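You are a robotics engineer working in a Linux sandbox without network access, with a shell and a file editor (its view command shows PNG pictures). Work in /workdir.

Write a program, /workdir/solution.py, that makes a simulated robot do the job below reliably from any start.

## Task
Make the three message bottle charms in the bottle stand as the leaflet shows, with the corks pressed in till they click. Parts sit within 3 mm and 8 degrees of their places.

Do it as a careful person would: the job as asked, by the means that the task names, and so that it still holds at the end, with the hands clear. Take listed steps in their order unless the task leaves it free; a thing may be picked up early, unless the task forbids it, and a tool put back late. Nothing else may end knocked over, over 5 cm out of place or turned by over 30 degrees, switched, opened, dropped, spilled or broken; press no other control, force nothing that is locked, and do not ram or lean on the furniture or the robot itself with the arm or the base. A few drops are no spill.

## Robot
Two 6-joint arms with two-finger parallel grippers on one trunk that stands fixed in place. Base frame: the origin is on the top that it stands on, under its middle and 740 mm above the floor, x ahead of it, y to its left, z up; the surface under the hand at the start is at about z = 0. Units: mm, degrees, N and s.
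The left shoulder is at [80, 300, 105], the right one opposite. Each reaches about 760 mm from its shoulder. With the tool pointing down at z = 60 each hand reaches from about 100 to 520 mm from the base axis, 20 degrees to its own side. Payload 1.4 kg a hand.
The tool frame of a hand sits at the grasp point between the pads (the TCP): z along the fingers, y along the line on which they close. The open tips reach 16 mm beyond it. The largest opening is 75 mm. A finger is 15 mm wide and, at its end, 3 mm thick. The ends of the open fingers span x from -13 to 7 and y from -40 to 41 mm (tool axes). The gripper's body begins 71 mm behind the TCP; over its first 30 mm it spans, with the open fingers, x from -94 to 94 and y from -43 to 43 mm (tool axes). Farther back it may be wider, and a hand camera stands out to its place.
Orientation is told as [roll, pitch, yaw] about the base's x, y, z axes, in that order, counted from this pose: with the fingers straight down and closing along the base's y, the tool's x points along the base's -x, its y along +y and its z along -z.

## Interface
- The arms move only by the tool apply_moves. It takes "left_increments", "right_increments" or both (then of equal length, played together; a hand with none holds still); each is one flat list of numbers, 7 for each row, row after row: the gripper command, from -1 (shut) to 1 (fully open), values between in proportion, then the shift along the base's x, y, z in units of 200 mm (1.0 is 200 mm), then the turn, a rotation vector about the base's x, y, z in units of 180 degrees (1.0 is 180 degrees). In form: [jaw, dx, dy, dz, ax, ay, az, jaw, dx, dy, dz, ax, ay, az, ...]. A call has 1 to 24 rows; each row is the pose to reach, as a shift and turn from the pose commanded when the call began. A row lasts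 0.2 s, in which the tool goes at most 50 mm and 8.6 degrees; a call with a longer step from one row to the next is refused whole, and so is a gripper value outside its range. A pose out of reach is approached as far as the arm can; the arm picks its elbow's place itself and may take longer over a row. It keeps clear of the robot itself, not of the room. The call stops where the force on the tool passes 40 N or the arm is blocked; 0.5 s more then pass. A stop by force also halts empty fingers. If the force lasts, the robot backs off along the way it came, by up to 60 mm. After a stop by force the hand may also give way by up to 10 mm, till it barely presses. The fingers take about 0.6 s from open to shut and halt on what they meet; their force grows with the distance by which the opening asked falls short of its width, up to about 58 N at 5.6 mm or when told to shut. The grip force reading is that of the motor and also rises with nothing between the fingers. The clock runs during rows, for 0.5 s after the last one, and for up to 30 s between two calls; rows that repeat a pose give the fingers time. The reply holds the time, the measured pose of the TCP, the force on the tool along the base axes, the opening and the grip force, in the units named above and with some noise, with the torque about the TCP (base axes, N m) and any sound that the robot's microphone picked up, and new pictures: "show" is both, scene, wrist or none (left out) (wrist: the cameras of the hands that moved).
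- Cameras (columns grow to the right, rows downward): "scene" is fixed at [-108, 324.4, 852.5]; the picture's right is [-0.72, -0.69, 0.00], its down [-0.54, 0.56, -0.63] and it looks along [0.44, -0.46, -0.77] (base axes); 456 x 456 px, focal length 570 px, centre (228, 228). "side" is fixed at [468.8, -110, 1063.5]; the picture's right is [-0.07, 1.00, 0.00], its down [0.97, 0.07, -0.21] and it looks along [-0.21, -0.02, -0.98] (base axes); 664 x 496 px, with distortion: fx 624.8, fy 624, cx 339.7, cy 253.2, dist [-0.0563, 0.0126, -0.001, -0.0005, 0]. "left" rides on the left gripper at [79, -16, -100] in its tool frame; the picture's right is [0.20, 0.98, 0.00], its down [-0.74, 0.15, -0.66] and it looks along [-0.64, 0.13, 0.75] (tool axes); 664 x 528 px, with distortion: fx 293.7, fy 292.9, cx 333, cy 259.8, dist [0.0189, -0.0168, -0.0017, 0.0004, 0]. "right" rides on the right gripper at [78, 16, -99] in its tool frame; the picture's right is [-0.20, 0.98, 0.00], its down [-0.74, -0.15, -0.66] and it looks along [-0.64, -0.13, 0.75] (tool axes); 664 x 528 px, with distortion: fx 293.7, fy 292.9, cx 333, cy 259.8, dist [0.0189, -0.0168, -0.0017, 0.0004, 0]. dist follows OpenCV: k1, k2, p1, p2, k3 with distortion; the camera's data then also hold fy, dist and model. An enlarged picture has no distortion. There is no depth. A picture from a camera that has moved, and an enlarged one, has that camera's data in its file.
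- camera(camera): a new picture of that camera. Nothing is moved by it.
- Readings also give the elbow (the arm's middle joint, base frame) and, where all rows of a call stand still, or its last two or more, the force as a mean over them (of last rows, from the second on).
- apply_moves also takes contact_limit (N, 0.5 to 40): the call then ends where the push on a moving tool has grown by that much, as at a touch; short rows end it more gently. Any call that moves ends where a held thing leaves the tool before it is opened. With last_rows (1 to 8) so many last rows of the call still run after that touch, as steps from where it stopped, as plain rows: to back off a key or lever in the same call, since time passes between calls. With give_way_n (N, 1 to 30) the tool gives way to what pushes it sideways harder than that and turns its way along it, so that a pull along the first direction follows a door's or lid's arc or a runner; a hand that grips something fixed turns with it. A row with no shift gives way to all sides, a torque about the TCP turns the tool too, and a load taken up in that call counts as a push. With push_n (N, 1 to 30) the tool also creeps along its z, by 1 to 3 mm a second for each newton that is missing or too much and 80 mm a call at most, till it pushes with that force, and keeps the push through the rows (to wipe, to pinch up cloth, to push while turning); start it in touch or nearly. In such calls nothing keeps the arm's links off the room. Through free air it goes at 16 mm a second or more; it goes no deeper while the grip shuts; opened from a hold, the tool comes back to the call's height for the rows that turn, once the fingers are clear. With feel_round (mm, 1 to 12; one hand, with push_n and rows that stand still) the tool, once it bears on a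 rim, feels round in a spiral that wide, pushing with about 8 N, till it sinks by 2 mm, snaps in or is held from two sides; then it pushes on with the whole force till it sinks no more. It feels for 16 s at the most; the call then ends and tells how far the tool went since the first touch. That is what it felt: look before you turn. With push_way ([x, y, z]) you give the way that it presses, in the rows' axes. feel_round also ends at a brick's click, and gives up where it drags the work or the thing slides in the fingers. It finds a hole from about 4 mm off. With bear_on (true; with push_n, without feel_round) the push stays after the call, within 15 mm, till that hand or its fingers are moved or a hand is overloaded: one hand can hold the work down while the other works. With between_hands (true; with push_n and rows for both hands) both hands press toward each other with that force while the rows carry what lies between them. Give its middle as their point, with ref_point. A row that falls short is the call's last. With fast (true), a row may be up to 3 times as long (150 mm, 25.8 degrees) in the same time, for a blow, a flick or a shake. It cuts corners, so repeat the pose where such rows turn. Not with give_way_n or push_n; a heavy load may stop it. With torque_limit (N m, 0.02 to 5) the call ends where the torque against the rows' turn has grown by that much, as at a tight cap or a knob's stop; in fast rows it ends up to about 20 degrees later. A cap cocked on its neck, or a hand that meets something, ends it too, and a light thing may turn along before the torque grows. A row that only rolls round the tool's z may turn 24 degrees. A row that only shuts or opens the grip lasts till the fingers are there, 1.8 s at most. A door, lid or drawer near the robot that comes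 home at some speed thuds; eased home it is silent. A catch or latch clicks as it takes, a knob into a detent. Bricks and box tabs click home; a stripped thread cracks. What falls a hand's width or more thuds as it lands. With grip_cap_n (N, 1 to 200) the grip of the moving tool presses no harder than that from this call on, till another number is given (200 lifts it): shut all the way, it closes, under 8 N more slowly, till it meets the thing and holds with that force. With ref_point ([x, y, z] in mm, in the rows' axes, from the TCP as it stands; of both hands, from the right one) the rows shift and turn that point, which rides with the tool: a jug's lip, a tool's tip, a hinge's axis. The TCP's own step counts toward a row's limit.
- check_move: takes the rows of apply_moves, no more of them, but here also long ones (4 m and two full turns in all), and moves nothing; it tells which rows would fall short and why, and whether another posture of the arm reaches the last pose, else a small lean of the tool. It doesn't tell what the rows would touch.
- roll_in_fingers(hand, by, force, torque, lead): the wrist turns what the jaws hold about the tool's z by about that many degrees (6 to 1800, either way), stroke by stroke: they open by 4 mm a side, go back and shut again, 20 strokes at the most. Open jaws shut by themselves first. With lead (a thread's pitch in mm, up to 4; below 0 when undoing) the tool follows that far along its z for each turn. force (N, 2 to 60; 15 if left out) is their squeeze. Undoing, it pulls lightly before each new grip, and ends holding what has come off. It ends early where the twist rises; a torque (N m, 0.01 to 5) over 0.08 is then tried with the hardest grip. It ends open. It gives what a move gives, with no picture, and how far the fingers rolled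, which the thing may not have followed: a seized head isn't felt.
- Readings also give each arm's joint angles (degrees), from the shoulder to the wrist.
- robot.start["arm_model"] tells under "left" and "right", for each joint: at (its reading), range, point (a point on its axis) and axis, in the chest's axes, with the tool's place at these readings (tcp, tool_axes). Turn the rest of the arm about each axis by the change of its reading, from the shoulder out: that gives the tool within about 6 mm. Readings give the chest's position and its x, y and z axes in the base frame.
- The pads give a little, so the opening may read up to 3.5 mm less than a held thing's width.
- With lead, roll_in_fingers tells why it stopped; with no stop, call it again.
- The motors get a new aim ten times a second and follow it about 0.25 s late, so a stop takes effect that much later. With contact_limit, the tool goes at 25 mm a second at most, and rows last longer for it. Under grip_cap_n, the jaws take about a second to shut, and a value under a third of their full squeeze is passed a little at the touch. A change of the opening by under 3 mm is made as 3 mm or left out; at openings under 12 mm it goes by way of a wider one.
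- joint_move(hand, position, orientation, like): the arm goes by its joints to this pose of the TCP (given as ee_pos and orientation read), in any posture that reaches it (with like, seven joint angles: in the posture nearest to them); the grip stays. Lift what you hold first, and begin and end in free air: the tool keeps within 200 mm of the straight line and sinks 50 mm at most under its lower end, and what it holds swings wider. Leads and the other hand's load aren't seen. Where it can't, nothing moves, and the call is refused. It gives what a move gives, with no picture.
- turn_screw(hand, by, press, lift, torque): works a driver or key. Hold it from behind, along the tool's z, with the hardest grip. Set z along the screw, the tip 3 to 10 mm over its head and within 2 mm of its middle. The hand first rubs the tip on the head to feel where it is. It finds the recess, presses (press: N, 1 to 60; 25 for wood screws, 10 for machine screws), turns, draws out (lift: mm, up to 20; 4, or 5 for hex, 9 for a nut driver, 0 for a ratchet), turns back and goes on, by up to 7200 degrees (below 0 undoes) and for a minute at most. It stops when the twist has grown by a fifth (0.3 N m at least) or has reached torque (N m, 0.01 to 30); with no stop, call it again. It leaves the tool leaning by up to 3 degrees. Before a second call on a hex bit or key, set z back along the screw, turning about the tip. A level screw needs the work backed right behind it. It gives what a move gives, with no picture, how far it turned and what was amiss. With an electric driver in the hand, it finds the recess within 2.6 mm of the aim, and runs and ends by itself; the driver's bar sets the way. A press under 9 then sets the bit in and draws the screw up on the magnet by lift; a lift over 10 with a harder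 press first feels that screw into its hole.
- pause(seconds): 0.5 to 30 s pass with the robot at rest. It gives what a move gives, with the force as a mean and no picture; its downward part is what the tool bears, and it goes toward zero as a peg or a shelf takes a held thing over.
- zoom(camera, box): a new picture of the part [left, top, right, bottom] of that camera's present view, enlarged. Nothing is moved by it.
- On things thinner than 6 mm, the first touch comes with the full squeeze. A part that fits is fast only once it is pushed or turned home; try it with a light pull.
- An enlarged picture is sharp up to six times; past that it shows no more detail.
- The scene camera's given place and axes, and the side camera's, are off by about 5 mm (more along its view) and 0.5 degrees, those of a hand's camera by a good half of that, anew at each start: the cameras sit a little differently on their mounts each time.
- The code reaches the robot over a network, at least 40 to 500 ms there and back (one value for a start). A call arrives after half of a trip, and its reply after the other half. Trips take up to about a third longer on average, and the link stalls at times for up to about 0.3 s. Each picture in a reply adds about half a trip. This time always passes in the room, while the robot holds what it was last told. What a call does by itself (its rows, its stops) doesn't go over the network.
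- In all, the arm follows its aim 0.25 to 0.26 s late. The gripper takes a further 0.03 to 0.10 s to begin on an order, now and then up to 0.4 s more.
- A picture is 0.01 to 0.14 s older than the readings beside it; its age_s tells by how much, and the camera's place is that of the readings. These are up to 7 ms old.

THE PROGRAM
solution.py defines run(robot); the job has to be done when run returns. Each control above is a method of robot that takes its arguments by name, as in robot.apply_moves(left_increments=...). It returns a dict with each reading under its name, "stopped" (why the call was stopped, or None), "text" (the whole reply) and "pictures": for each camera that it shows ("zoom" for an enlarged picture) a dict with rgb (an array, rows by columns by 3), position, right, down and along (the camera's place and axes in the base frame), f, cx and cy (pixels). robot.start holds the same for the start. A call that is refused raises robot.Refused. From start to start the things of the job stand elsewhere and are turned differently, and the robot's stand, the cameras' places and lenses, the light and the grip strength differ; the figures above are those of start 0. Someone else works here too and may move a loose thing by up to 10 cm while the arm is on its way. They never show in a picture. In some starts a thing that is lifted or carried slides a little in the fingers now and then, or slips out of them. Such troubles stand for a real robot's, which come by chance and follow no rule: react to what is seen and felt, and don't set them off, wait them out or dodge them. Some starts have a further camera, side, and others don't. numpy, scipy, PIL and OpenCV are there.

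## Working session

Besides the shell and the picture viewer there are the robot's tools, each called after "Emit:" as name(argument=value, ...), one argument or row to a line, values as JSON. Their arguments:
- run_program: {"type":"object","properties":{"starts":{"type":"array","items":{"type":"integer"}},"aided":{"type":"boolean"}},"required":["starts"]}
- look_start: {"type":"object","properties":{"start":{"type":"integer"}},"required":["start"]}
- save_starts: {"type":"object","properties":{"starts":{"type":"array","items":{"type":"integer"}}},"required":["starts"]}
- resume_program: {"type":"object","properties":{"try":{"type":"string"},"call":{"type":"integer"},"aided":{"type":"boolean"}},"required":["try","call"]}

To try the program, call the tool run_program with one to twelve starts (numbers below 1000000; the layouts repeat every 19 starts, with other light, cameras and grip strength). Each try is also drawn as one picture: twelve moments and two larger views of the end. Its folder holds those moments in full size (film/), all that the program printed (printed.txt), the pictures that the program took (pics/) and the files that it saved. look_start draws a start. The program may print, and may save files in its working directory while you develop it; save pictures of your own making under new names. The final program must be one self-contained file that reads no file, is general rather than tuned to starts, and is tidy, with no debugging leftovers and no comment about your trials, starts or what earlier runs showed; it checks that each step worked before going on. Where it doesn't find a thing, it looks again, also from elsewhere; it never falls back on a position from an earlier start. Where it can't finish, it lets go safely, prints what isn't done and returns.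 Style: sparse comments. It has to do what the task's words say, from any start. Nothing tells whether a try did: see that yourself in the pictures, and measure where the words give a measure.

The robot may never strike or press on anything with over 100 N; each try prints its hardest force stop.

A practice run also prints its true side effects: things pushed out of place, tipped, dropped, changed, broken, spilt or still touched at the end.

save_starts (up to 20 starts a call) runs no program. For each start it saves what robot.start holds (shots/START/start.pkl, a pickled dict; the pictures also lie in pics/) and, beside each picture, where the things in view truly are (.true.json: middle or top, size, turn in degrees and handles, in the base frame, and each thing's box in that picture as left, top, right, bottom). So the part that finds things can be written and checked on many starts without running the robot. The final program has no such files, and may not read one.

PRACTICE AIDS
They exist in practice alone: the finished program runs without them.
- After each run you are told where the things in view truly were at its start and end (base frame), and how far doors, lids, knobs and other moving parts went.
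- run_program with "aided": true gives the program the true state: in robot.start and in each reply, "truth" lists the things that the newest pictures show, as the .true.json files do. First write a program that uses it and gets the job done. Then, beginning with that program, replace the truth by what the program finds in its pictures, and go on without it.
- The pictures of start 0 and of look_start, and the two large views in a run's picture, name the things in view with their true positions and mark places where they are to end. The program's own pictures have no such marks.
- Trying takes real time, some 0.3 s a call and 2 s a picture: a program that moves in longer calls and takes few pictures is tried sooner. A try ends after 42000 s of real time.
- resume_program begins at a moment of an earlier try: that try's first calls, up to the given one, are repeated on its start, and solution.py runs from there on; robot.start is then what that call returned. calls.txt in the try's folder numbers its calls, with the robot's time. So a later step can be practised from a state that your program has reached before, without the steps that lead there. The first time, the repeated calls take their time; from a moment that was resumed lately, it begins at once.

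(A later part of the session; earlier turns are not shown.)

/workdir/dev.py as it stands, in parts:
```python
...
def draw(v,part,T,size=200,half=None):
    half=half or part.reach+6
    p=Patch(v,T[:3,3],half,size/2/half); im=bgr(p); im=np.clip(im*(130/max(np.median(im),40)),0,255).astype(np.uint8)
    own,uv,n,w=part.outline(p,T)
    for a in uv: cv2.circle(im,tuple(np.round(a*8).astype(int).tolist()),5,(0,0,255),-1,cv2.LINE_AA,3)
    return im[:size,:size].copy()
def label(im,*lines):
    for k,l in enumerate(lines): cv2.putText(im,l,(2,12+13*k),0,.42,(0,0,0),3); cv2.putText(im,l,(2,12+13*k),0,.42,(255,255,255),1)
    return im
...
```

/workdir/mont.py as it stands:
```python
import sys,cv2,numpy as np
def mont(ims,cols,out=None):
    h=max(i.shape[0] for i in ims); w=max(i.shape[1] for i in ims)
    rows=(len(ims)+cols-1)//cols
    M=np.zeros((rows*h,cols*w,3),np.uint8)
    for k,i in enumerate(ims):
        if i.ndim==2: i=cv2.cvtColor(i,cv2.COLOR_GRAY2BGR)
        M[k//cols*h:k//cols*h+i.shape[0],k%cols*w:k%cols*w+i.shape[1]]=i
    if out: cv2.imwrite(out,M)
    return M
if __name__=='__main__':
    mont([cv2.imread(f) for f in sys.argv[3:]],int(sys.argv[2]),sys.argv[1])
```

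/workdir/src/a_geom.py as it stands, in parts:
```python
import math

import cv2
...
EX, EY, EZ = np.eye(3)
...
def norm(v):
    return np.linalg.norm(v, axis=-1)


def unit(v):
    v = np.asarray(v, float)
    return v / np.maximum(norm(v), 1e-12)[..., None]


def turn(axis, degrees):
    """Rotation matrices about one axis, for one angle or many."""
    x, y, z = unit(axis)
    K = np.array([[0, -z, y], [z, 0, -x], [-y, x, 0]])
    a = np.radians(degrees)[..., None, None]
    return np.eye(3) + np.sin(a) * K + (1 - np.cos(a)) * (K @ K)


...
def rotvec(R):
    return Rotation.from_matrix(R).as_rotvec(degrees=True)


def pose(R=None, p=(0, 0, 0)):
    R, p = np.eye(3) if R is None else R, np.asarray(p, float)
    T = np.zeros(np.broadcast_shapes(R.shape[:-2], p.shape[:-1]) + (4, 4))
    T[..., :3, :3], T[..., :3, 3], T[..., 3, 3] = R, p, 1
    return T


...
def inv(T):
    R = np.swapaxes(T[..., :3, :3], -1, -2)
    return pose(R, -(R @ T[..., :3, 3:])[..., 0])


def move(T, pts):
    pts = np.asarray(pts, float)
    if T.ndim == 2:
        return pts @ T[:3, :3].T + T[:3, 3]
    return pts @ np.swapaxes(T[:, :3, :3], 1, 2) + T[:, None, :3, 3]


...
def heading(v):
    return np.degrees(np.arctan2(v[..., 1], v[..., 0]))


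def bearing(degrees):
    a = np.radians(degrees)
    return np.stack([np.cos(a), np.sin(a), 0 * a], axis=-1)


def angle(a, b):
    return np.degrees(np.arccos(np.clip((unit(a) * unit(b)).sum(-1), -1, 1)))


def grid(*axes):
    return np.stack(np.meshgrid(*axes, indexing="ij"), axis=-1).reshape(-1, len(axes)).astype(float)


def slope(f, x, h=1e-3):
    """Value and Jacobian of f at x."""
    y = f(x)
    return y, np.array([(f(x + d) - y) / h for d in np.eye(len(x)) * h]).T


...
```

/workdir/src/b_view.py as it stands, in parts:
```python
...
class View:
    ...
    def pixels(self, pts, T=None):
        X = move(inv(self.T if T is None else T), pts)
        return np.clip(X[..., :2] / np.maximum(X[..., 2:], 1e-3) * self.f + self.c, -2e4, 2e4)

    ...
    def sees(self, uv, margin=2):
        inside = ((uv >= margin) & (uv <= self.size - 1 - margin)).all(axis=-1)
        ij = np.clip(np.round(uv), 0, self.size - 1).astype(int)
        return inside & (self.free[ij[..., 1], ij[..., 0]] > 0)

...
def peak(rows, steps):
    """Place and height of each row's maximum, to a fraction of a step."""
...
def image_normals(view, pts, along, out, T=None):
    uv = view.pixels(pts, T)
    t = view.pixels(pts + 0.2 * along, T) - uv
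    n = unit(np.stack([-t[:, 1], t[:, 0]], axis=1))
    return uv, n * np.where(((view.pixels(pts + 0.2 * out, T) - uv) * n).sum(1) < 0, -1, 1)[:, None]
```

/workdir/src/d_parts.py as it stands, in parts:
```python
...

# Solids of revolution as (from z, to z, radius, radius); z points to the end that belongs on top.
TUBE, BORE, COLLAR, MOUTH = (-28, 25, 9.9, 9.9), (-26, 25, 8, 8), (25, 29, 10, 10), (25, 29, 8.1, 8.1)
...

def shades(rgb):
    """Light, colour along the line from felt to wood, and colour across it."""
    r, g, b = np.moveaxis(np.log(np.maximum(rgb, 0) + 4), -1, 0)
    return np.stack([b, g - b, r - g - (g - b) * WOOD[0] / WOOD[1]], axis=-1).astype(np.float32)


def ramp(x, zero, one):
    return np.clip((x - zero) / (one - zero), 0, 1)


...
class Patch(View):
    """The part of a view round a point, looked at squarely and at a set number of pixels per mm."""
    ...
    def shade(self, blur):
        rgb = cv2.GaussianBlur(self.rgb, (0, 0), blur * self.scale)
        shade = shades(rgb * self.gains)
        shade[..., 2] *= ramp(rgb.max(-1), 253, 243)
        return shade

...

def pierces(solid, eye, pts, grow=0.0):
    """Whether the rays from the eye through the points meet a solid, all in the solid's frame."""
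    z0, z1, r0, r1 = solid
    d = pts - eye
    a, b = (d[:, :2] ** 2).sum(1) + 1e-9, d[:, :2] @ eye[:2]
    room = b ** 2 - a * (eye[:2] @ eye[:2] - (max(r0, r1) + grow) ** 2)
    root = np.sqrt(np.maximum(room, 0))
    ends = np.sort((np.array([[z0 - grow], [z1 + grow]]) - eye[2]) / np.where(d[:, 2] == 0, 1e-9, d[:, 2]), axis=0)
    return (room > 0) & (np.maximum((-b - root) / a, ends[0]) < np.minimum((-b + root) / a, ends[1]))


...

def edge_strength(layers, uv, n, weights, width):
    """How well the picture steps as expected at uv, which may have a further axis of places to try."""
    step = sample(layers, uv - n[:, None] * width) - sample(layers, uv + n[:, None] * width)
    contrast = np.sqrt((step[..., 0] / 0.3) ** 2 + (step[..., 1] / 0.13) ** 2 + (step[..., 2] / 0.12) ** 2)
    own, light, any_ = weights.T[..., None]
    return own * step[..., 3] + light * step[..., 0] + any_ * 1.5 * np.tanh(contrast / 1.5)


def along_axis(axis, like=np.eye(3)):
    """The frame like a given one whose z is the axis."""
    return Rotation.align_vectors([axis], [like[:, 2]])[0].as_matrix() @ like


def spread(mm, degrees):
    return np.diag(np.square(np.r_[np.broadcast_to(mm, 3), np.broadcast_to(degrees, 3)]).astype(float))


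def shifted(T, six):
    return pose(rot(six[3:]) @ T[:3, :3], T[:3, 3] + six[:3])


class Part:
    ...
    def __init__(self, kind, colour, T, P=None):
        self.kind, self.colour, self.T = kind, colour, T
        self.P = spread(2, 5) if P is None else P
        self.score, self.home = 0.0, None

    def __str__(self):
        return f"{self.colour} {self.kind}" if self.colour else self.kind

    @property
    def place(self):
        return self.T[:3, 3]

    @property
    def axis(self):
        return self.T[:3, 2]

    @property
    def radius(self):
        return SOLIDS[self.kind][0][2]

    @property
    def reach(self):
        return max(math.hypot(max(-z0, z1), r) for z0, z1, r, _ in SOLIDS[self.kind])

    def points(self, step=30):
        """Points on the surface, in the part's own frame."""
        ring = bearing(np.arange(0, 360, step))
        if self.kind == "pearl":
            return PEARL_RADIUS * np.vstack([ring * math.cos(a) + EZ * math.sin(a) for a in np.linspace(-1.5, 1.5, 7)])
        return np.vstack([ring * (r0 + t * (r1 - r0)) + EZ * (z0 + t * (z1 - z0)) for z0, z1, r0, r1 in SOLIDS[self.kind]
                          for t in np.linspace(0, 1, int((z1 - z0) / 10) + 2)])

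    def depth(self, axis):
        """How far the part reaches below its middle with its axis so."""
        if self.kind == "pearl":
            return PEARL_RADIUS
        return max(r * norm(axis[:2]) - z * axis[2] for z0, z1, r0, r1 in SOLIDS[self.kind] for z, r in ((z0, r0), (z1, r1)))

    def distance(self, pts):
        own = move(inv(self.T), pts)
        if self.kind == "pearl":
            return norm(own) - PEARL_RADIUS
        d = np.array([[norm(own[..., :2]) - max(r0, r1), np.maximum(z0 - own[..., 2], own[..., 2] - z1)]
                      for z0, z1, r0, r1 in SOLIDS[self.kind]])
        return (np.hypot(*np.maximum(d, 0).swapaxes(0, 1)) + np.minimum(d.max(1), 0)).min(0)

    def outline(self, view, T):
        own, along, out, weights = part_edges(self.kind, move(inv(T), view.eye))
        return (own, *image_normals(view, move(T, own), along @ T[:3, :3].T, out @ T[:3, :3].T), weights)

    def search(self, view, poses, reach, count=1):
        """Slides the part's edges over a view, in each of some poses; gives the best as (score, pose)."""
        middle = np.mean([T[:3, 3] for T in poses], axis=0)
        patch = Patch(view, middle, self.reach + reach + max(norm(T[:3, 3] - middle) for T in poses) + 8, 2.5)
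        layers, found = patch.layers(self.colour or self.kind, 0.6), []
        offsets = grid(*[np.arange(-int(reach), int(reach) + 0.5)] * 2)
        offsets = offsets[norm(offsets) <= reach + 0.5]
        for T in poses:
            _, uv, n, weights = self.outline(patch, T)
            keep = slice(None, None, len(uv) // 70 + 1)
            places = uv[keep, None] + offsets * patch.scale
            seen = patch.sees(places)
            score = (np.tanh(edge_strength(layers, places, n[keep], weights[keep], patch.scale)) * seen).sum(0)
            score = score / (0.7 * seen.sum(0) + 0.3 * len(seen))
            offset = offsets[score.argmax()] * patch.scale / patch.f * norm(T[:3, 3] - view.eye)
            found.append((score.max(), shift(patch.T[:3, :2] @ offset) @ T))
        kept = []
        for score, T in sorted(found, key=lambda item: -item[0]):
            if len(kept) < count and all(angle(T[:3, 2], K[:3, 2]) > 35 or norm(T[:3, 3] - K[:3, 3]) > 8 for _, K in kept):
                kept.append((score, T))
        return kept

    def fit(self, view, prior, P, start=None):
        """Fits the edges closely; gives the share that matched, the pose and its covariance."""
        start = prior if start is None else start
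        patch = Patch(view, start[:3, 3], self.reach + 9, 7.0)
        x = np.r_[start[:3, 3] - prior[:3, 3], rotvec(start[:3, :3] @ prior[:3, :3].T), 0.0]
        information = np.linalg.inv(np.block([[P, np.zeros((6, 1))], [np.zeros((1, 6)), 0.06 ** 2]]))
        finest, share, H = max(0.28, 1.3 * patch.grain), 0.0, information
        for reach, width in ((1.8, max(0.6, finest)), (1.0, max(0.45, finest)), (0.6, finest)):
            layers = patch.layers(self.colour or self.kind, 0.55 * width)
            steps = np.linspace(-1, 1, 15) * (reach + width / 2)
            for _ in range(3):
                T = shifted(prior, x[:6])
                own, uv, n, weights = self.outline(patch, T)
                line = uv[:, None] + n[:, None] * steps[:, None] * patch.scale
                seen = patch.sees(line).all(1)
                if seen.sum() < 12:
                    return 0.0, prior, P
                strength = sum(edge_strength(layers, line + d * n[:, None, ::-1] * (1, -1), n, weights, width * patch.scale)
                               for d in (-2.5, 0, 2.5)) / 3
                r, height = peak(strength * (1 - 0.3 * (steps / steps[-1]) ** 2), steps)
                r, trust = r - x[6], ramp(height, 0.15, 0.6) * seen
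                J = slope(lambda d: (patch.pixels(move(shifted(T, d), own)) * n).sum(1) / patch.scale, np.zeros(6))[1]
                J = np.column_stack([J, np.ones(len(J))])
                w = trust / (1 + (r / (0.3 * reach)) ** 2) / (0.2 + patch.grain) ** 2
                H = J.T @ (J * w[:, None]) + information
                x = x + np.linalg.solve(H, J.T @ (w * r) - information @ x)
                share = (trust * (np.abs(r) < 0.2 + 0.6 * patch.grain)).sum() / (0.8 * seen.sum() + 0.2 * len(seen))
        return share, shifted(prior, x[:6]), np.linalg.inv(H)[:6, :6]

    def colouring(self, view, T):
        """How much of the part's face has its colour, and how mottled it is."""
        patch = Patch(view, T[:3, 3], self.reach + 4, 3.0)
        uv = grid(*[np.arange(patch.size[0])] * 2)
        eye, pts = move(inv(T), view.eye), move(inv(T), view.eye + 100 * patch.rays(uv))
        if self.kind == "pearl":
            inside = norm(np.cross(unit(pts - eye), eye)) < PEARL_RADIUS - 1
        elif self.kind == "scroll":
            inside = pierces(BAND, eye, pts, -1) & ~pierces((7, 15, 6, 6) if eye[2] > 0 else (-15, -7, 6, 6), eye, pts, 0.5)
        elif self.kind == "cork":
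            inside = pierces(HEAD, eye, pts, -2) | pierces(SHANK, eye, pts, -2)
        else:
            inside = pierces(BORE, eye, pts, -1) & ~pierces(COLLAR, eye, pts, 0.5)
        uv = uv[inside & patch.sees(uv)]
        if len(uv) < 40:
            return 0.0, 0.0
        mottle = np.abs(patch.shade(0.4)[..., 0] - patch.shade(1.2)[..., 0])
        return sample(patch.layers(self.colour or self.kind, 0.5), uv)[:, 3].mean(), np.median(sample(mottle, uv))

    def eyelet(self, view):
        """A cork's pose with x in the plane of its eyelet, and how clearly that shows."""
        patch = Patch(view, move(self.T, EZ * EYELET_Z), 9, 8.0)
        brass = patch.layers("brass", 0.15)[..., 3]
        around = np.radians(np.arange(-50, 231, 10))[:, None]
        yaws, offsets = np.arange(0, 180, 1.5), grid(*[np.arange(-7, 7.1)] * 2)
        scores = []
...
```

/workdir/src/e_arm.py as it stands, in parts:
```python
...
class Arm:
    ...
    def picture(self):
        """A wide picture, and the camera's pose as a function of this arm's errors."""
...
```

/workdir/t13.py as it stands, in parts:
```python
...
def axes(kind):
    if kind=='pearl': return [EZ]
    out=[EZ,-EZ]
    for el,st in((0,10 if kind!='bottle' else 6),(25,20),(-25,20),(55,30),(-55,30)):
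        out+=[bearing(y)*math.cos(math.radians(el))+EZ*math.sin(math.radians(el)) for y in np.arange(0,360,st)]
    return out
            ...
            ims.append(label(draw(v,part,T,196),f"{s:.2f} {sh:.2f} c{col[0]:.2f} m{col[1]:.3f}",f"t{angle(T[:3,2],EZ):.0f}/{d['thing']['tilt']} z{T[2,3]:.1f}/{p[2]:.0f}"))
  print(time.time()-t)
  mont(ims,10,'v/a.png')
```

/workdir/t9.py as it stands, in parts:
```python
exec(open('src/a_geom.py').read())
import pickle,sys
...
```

View /workdir/v/a.png

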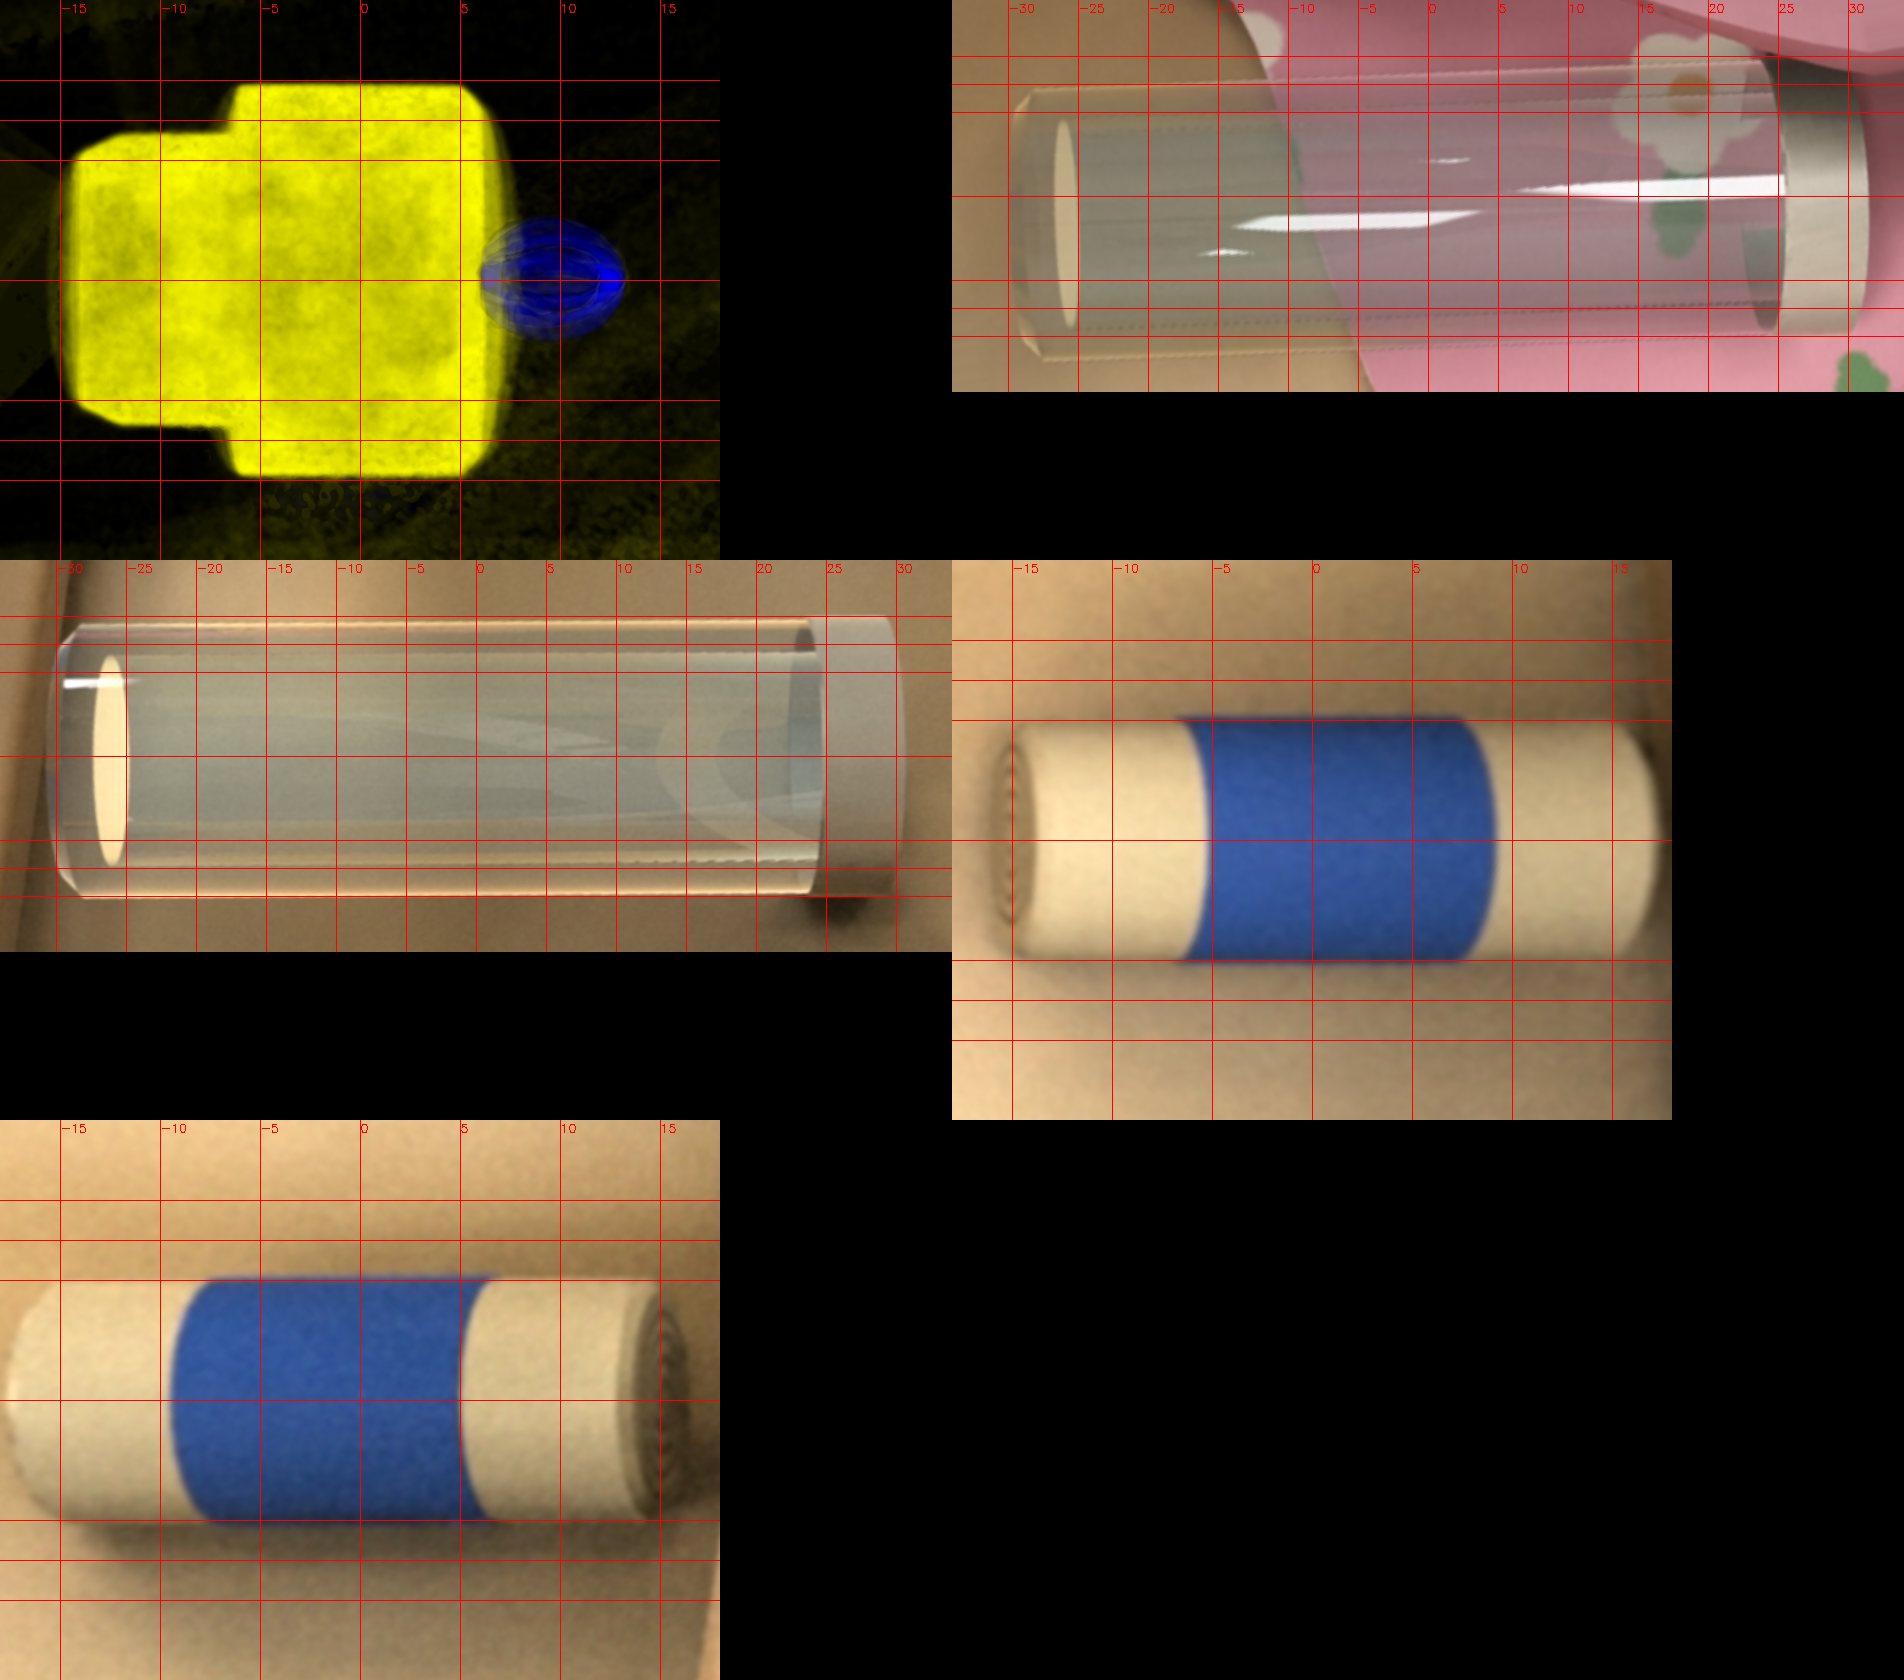

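```bash
cd /workdir && python3 - <<'E'
s=open('src/d_parts.py').read()
a=s.index("# Solids of revolution"); b=s.index("def shades")
s=s[:a]+'''# Convex solids of revolution as (z, radius) pairs; z points to the end that belongs on top.
TUBE, BORE, COLLAR = ((-29, 8.3), (-27.5, 9.75), (24, 9.75)), ((-26, 7.5), (24, 7.5)), ((24, 10), (29, 10))
HEAD, SHANK = ((-6, 9.75), (5, 9.75), (6, 8.8)), ((-14, 6.2), (-12, 7.25), (-6, 7.25))
EYELET, EYELET_Z, EYELET_RADIUS = ((6, 1.5), (8, 3.6), (11, 3.6), (13.2, 1.5)), 9.5, 3.0
ROLL, BAND = ((-15, 5.5), (-14.5, 6), (14.5, 6), (15, 5.5)), ((-7, 6.15), (7, 6.15))
BALL = tuple((6.5 * math.sin(a), 6.5 * math.cos(a)) for a in np.linspace(-1.5, 1.5, 17))
SOLIDS = {"bottle": [TUBE, COLLAR], "cork": [HEAD, SHANK, EYELET], "scroll": [ROLL], "pearl": [BALL]}

# Edges to look for: (sort, solid or circle, solids that hide it, spacing, weights of own colour, of light, of any contrast).
EDGES = {
    "bottle": [("outline", BORE, [COLLAR], 3.0, (1.2, 0, 0.15)), ("outline", TUBE, [COLLAR], 4.0, (0.4, 0, 0.8)),
               ("outline", COLLAR, [BORE], 1.5, (0, 0, 1.0)), ("band", (24, 10, -1), [], 1.5, (-0.5, 0, 0.8)),
               ("face", (29, 10, 1), [], 1.5, (0, 2.0, 0.3)), ("face", (29, 8.2, 1), [], 1.5, (0, -2.0, 0.3))],
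    "cork": [("outline", HEAD, [SHANK], 1.2, (1.2, 0, 0.25)), ("outline", SHANK, [HEAD], 1.2, (1.2, 0, 0.25))],
    "scroll": [("sides", BAND, [], 1.0, (1.5, 0, 0)), ("band", (-7, 6.15, -1), [], 1.0, (1.5, 0, 0)),
               ("band", (7, 6.15, 1), [], 1.0, (1.5, 0, 0)), ("outline", ROLL, [BAND], 1.5, (0, 0, 0.8))],
    "pearl": [("outline", BALL, [], 1.0, (1.2, 0, 0.2))],
}


'''+s[b:]
a=s.index("def pierces"); b=s.index("def edge_strength")
s=s[:a]+'''@functools.lru_cache(None)
def rings(solid, step=7.5):
    return np.vstack([bearing(np.arange(0, 360, step)) * r + EZ * z for z, r in solid])


def silhouette(view, T, solid):
    """The corners of a solid's outline, in its own frame and in the picture."""
    own = rings(solid)
    uv = view.pixels(move(T, own))
    order = cv2.convexHull(uv.astype(np.float32), returnPoints=False)[:, 0]
    return own[order], uv[order]


def region(patch, T, solids, grow=0.0):
    """Mask of some solids, grown by some mm."""
    mask = np.zeros(patch.size[::-1], np.uint8)
    for solid in solids:
        cv2.fillConvexPoly(mask, np.round(silhouette(patch, T, solid)[1] * 16).astype(np.int32), 1, cv2.LINE_8, 4)
    n = 2 * int(abs(grow) * patch.scale + 0.5) + 1
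    return (cv2.dilate if grow > 0 else cv2.erode)(mask, cv2.getStructuringElement(cv2.MORPH_ELLIPSE, (n, n))) > 0


def edge_points(patch, T, sort, shape, spacing):
    """Points on one edge in the part's frame and in the picture, with their outward normals there."""
    if sort in ("outline", "sides"):
        own, uv = (np.vstack([a, a[:1]]) for a in silhouette(patch, T, shape))
        run = np.r_[0, np.cumsum(norm(np.diff(uv, axis=0)))]
        at = np.linspace(0, run[-1], int(run[-1] / patch.scale / spacing), endpoint=False) + 0.01
        k = np.searchsorted(run, at) - 1
        if sort == "sides":
            at, k = (a[own[k, 2] != own[k + 1, 2]] for a in (at, k))
        t = ((at - run[k]) / (run[k + 1] - run[k]))[:, None]
        n = unit(uv[k + 1] - uv[k])[:, ::-1] * (1, -1)
        return own[k] * (1 - t) + own[k + 1] * t, uv[k] * (1 - t) + uv[k + 1] * t, n
    z, r, up = shape
    out = bearing(np.arange(0, 360, math.degrees(spacing / r)))
    sight = unit(move(inv(T), patch.eye) - out * r - EZ * z)
    out = out[(sight * out).sum(1) > 0.15 if sort == "band" else sight[:, 2] * up > 0.25]
    own, away = out * r + EZ * z, out if sort == "face" else EZ * up
    return (own, *image_normals(patch, move(T, own), np.cross(EZ, out) @ T[:3, :3].T, away @ T[:3, :3].T))


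def part_edges(patch, T, kind):
    """All edges of a kind of part: own points, pixels, normals and weights."""
    rows = []
    for sort, shape, covers, spacing, weights in EDGES[kind]:
        own, uv, n = edge_points(patch, T, sort, shape, spacing)
        keep = np.ones(len(uv), bool)
        for cover in covers:
            corners = silhouette(patch, T, cover)[1]
            sides = unit(np.roll(corners, -1, axis=0) - corners)[:, ::-1] * (1, -1)
            keep &= (uv @ sides.T - (corners * sides).sum(1)).max(1) > 0.3 * patch.scale
        rows.append(np.hstack([own, uv, n, np.broadcast_to(weights, own.shape)])[keep])
    return np.split(np.vstack(rows), [3, 5, 7], axis=1)


'''+s[b:]
a=s.index("    @property\n    def radius")
s=s[:a]+'''    @property
    def radius(self):
        return max(r for _, r in SOLIDS[self.kind][0])

    @property
    def reach(self):
        return max(math.hypot(*pair) for solid in SOLIDS[self.kind] for pair in solid)

    @property
    def look(self):
        return self.colour or self.kind

    def points(self):
        """Points on the surface, in the part's own frame."""
        return np.vstack([rings(solid[::len(solid) // 5 + 1], 30) for solid in SOLIDS[self.kind]] + [rings(((0, self.radius),), 30)])

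    def depth(self, axis):
        """How far the part reaches below its middle with its axis so."""
        return max(r * norm(axis[:2]) - z * axis[2] for solid in SOLIDS[self.kind] for z, r in solid)

    def distance(self, pts):
        own = move(inv(self.T), pts)
        if self.kind == "pearl":
            return norm(own) - self.radius
        d = np.array([[norm(own[..., :2]) - max(r for _, r in solid), np.maximum(solid[0][0] - own[..., 2], own[..., 2] - solid[-1][0])]
                      for solid in SOLIDS[self.kind]])
        return (np.hypot(*np.maximum(d, 0).swapaxes(0, 1)) + np.minimum(d.max(1), 0)).min(0)

    def slide(self, view, poses, reach):
        """Slides the part's edges over a view, for each of some poses; gives the best scores and places."""
        middle = np.mean([T[:3, 3] for T in poses], axis=0)
        patch = Patch(view, middle, self.reach + reach + max(norm(T[:3, 3] - middle) for T in poses) + 8, 2.5)
        layers, scores, places = patch.layers(self.look, 0.6), [], []
        offsets = grid(*[np.arange(-int(reach), int(reach) + 0.5)] * 2)
        offsets = offsets[norm(offsets) <= reach + 0.5]
        for T in poses:
            _, uv, n, weights = part_edges(patch, T, self.kind)
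            keep = slice(None, None, len(uv) // 80 + 1)
            tried = uv[keep, None] + offsets * patch.scale
            seen = patch.sees(tried)
            score = (np.tanh(edge_strength(layers, tried, n[keep], weights[keep], patch.scale)) * seen).sum(0)
            score = score / (0.7 * seen.sum(0) + 0.3 * len(seen))
            scores.append(score.max())
            places.append(T[:3, 3] + patch.T[:3, :2] @ offsets[score.argmax()] * norm(T[:3, 3] - view.eye) / norm(middle - view.eye))
        return np.array(scores), np.array(places)

    def fit(self, view, prior, P, start=None):
        """Fits the edges closely; gives the share that matched, the pose and its covariance."""
        start = prior if start is None else start
        patch = Patch(view, start[:3, 3], self.reach + 9, 7.0)
        x = np.r_[start[:3, 3] - prior[:3, 3], rotvec(start[:3, :3] @ prior[:3, :3].T), 0.0]
        information = np.linalg.inv(np.block([[P, np.zeros((6, 1))], [np.zeros((1, 6)), 0.06 ** 2]]))
        finest, share, H = max(0.28, 1.3 * patch.grain), 0.0, information
        for reach, width in ((1.8, max(0.6, finest)), (1.0, max(0.45, finest)), (0.6, finest)):
            layers = patch.layers(self.look, 0.55 * width)
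            steps = np.linspace(-1, 1, 15) * (reach + width / 2)
            for _ in range(3):
                T = shifted(prior, x[:6])
                own, uv, n, weights = part_edges(patch, T, self.kind)
                line = uv[:, None] + n[:, None] * steps[:, None] * patch.scale
                seen = patch.sees(line).all(1)
                if seen.sum() < 12:
                    return 0.0, prior, P
                strength = sum(edge_strength(layers, line + d * n[:, None, ::-1] * (1, -1), n, weights, width * patch.scale)
                               for d in (-2.5, 0, 2.5)) / 3
                r, height = peak(strength * (1 - 0.3 * (steps / steps[-1]) ** 2), steps)
                r, trust = r - x[6], ramp(height, 0.15, 0.6) * seen
                J = slope(lambda d: (patch.pixels(move(shifted(T, d), own)) * n).sum(1) / patch.scale, np.zeros(6))[1]
                J = np.column_stack([J, np.ones(len(J))])
                w = trust / (1 + (r / (0.3 * reach)) ** 2) / (0.2 + patch.grain) ** 2
                H = J.T @ (J * w[:, None]) + information
                x = x + np.linalg.solve(H, J.T @ (w * r) - information @ x)
                share = (trust * (np.abs(r) < 0.2 + 0.6 * patch.grain)).sum() / (0.8 * seen.sum() + 0.2 * len(seen))
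        return share, shifted(prior, x[:6]), np.linalg.inv(H)[:6, :6]

    def colouring(self, view, T):
        """How much of the part's face has its colour, and how mottled it is."""
        patch = Patch(view, T[:3, 3], self.reach + 4, 3.0)
        near_end = ((7, 6), (15, 6)) if (view.eye - T[:3, 3]) @ T[:3, 2] > 0 else ((-15, 6), (-7, 6))
        shown, hiding = {"bottle": ([BORE], [COLLAR]), "cork": ([HEAD, SHANK], []),
                         "scroll": ([BAND], [near_end]), "pearl": ([BALL], [])}[self.kind]
        inside = region(patch, T, shown, -1.5 if self.kind == "cork" else -0.8) & ~region(patch, T, hiding, 0.5) & (patch.free > 0)
        if inside.sum() < 40:
            return 0.0, 0.0
        mottle = np.abs(patch.shade(0.4)[..., 0] - patch.shade(1.2)[..., 0])
        return patch.layers(self.look, 0.5)[..., 3][inside].mean(), np.median(mottle[inside])

    def brass_agreement(self, view, T):
        """From -1 to 1: whether brass shows where a cork so posed has its eyelet."""
        patch = Patch(view, T[:3, 3], self.reach + 5, 4.0)
        brass = patch.layers("brass", 0.2)[..., 3] * patch.free
        due = region(patch, T, [EYELET], 0.7) & (patch.free > 0)
        if (view.eye - T[:3, 3]) @ T[:3, 2] < 0:
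            due &= ~region(patch, T, [HEAD], -0.7)
        found, astray, area = (a.sum() / patch.scale ** 2 for a in (brass[due], brass[~due], due))
        return (min(found, 6) - min(astray, 6) - np.clip(0.25 * (area - 22) - found, 0, 6)) / 6

    def eyelet(self, view):
        """A cork's pose with x in the plane of its eyelet, and how clearly that shows."""
        patch = Patch(view, move(self.T, EZ * EYELET_Z), 7, 10.0)
        brass = patch.layers("brass", 0.12)[..., 3]
        around, yaws, scores = np.radians(np.arange(0, 360, 10))[:, None], np.arange(0, 180, 1.5), []
        for yaw in yaws:
            loop = move(self.T, EZ * EYELET_Z + EYELET_RADIUS * (np.cos(around) * bearing(yaw) + np.sin(around) * EZ))
            drawn = np.zeros(patch.size, np.float32)
            cv2.polylines(drawn, [np.round(patch.pixels(loop) * 16).astype(np.int32)], True, 1.0, 13, cv2.LINE_8, 4)
            scores.append(2 * cv2.matchTemplate(brass, drawn[15:-15, 15:-15], cv2.TM_CCORR).max() / (drawn.sum() + brass.sum()))
        scores = np.array(scores)
        weight = np.maximum(scores - (0.85 * scores.max() + 0.15 * scores.min()), 0)
        return self.T @ pose(turn(EZ, heading(weight @ bearing(2 * yaws)) / 2)), scores.max()
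'''
open('src/d_parts.py','w').write(s)
s=open('src/a_geom.py').read()
s=s.replace("import math\n","import functools\nimport math\n")
open('src/a_geom.py','w').write(s)
s=open('dev.py').read()
s=s.replace("part.outline(p,T)","part_edges(p,T,part.kind)")
open('dev.py','w').write(s)
s=open('t13.py').read()
a=s.index("            best=[]"); b=s.index("  print(time")
s=s[:a]+'''            best=[]; poses=[pose(along_axis(a),p) for a in axes(k)]
            sc,pl=part.slide(v,poses,6); kept=[]
            for i in np.argsort(-sc):
                if len(kept)<5 and all(angle(poses[i][:3,2],poses[j][:3,2])>30 for j in kept): kept.append(i)
            for i in kept:
                sh,T2,P=part.fit(v,pose(poses[i][:3,:3],pl[i]),spread(2,6)); br=part.brass_agreement(v,T2) if k=='cork' else 0; best.append((sh+sc[i]+.2*br,sc[i],sh,br,T2))
            _,s,sh,br,T=max(best,key=lambda b:b[0]); col=part.colouring(v,T)
            ims.append(label(draw(v,part,T,196),f"{s:.2f} {sh:.2f} c{col[0]:.2f} m{col[1]:.3f}",f"t{angle(T[:3,2],EZ):.0f}/{d['thing']['tilt']} z{T[2,3]:.1f}/{p[2]:.0f} b{br:.1f}"))
'''+s[b:]
open('t13.py','w').write(s)
E
R="009_start29 009_start30 009_start37 009_start26 009_start33 009_start34 008_start13"; python3 t13.py close cork $R; cp v/a.png v/b.png;  python3 t13.py close bottle $R
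```

```text
0.294081449508667
0.6351902484893799
```

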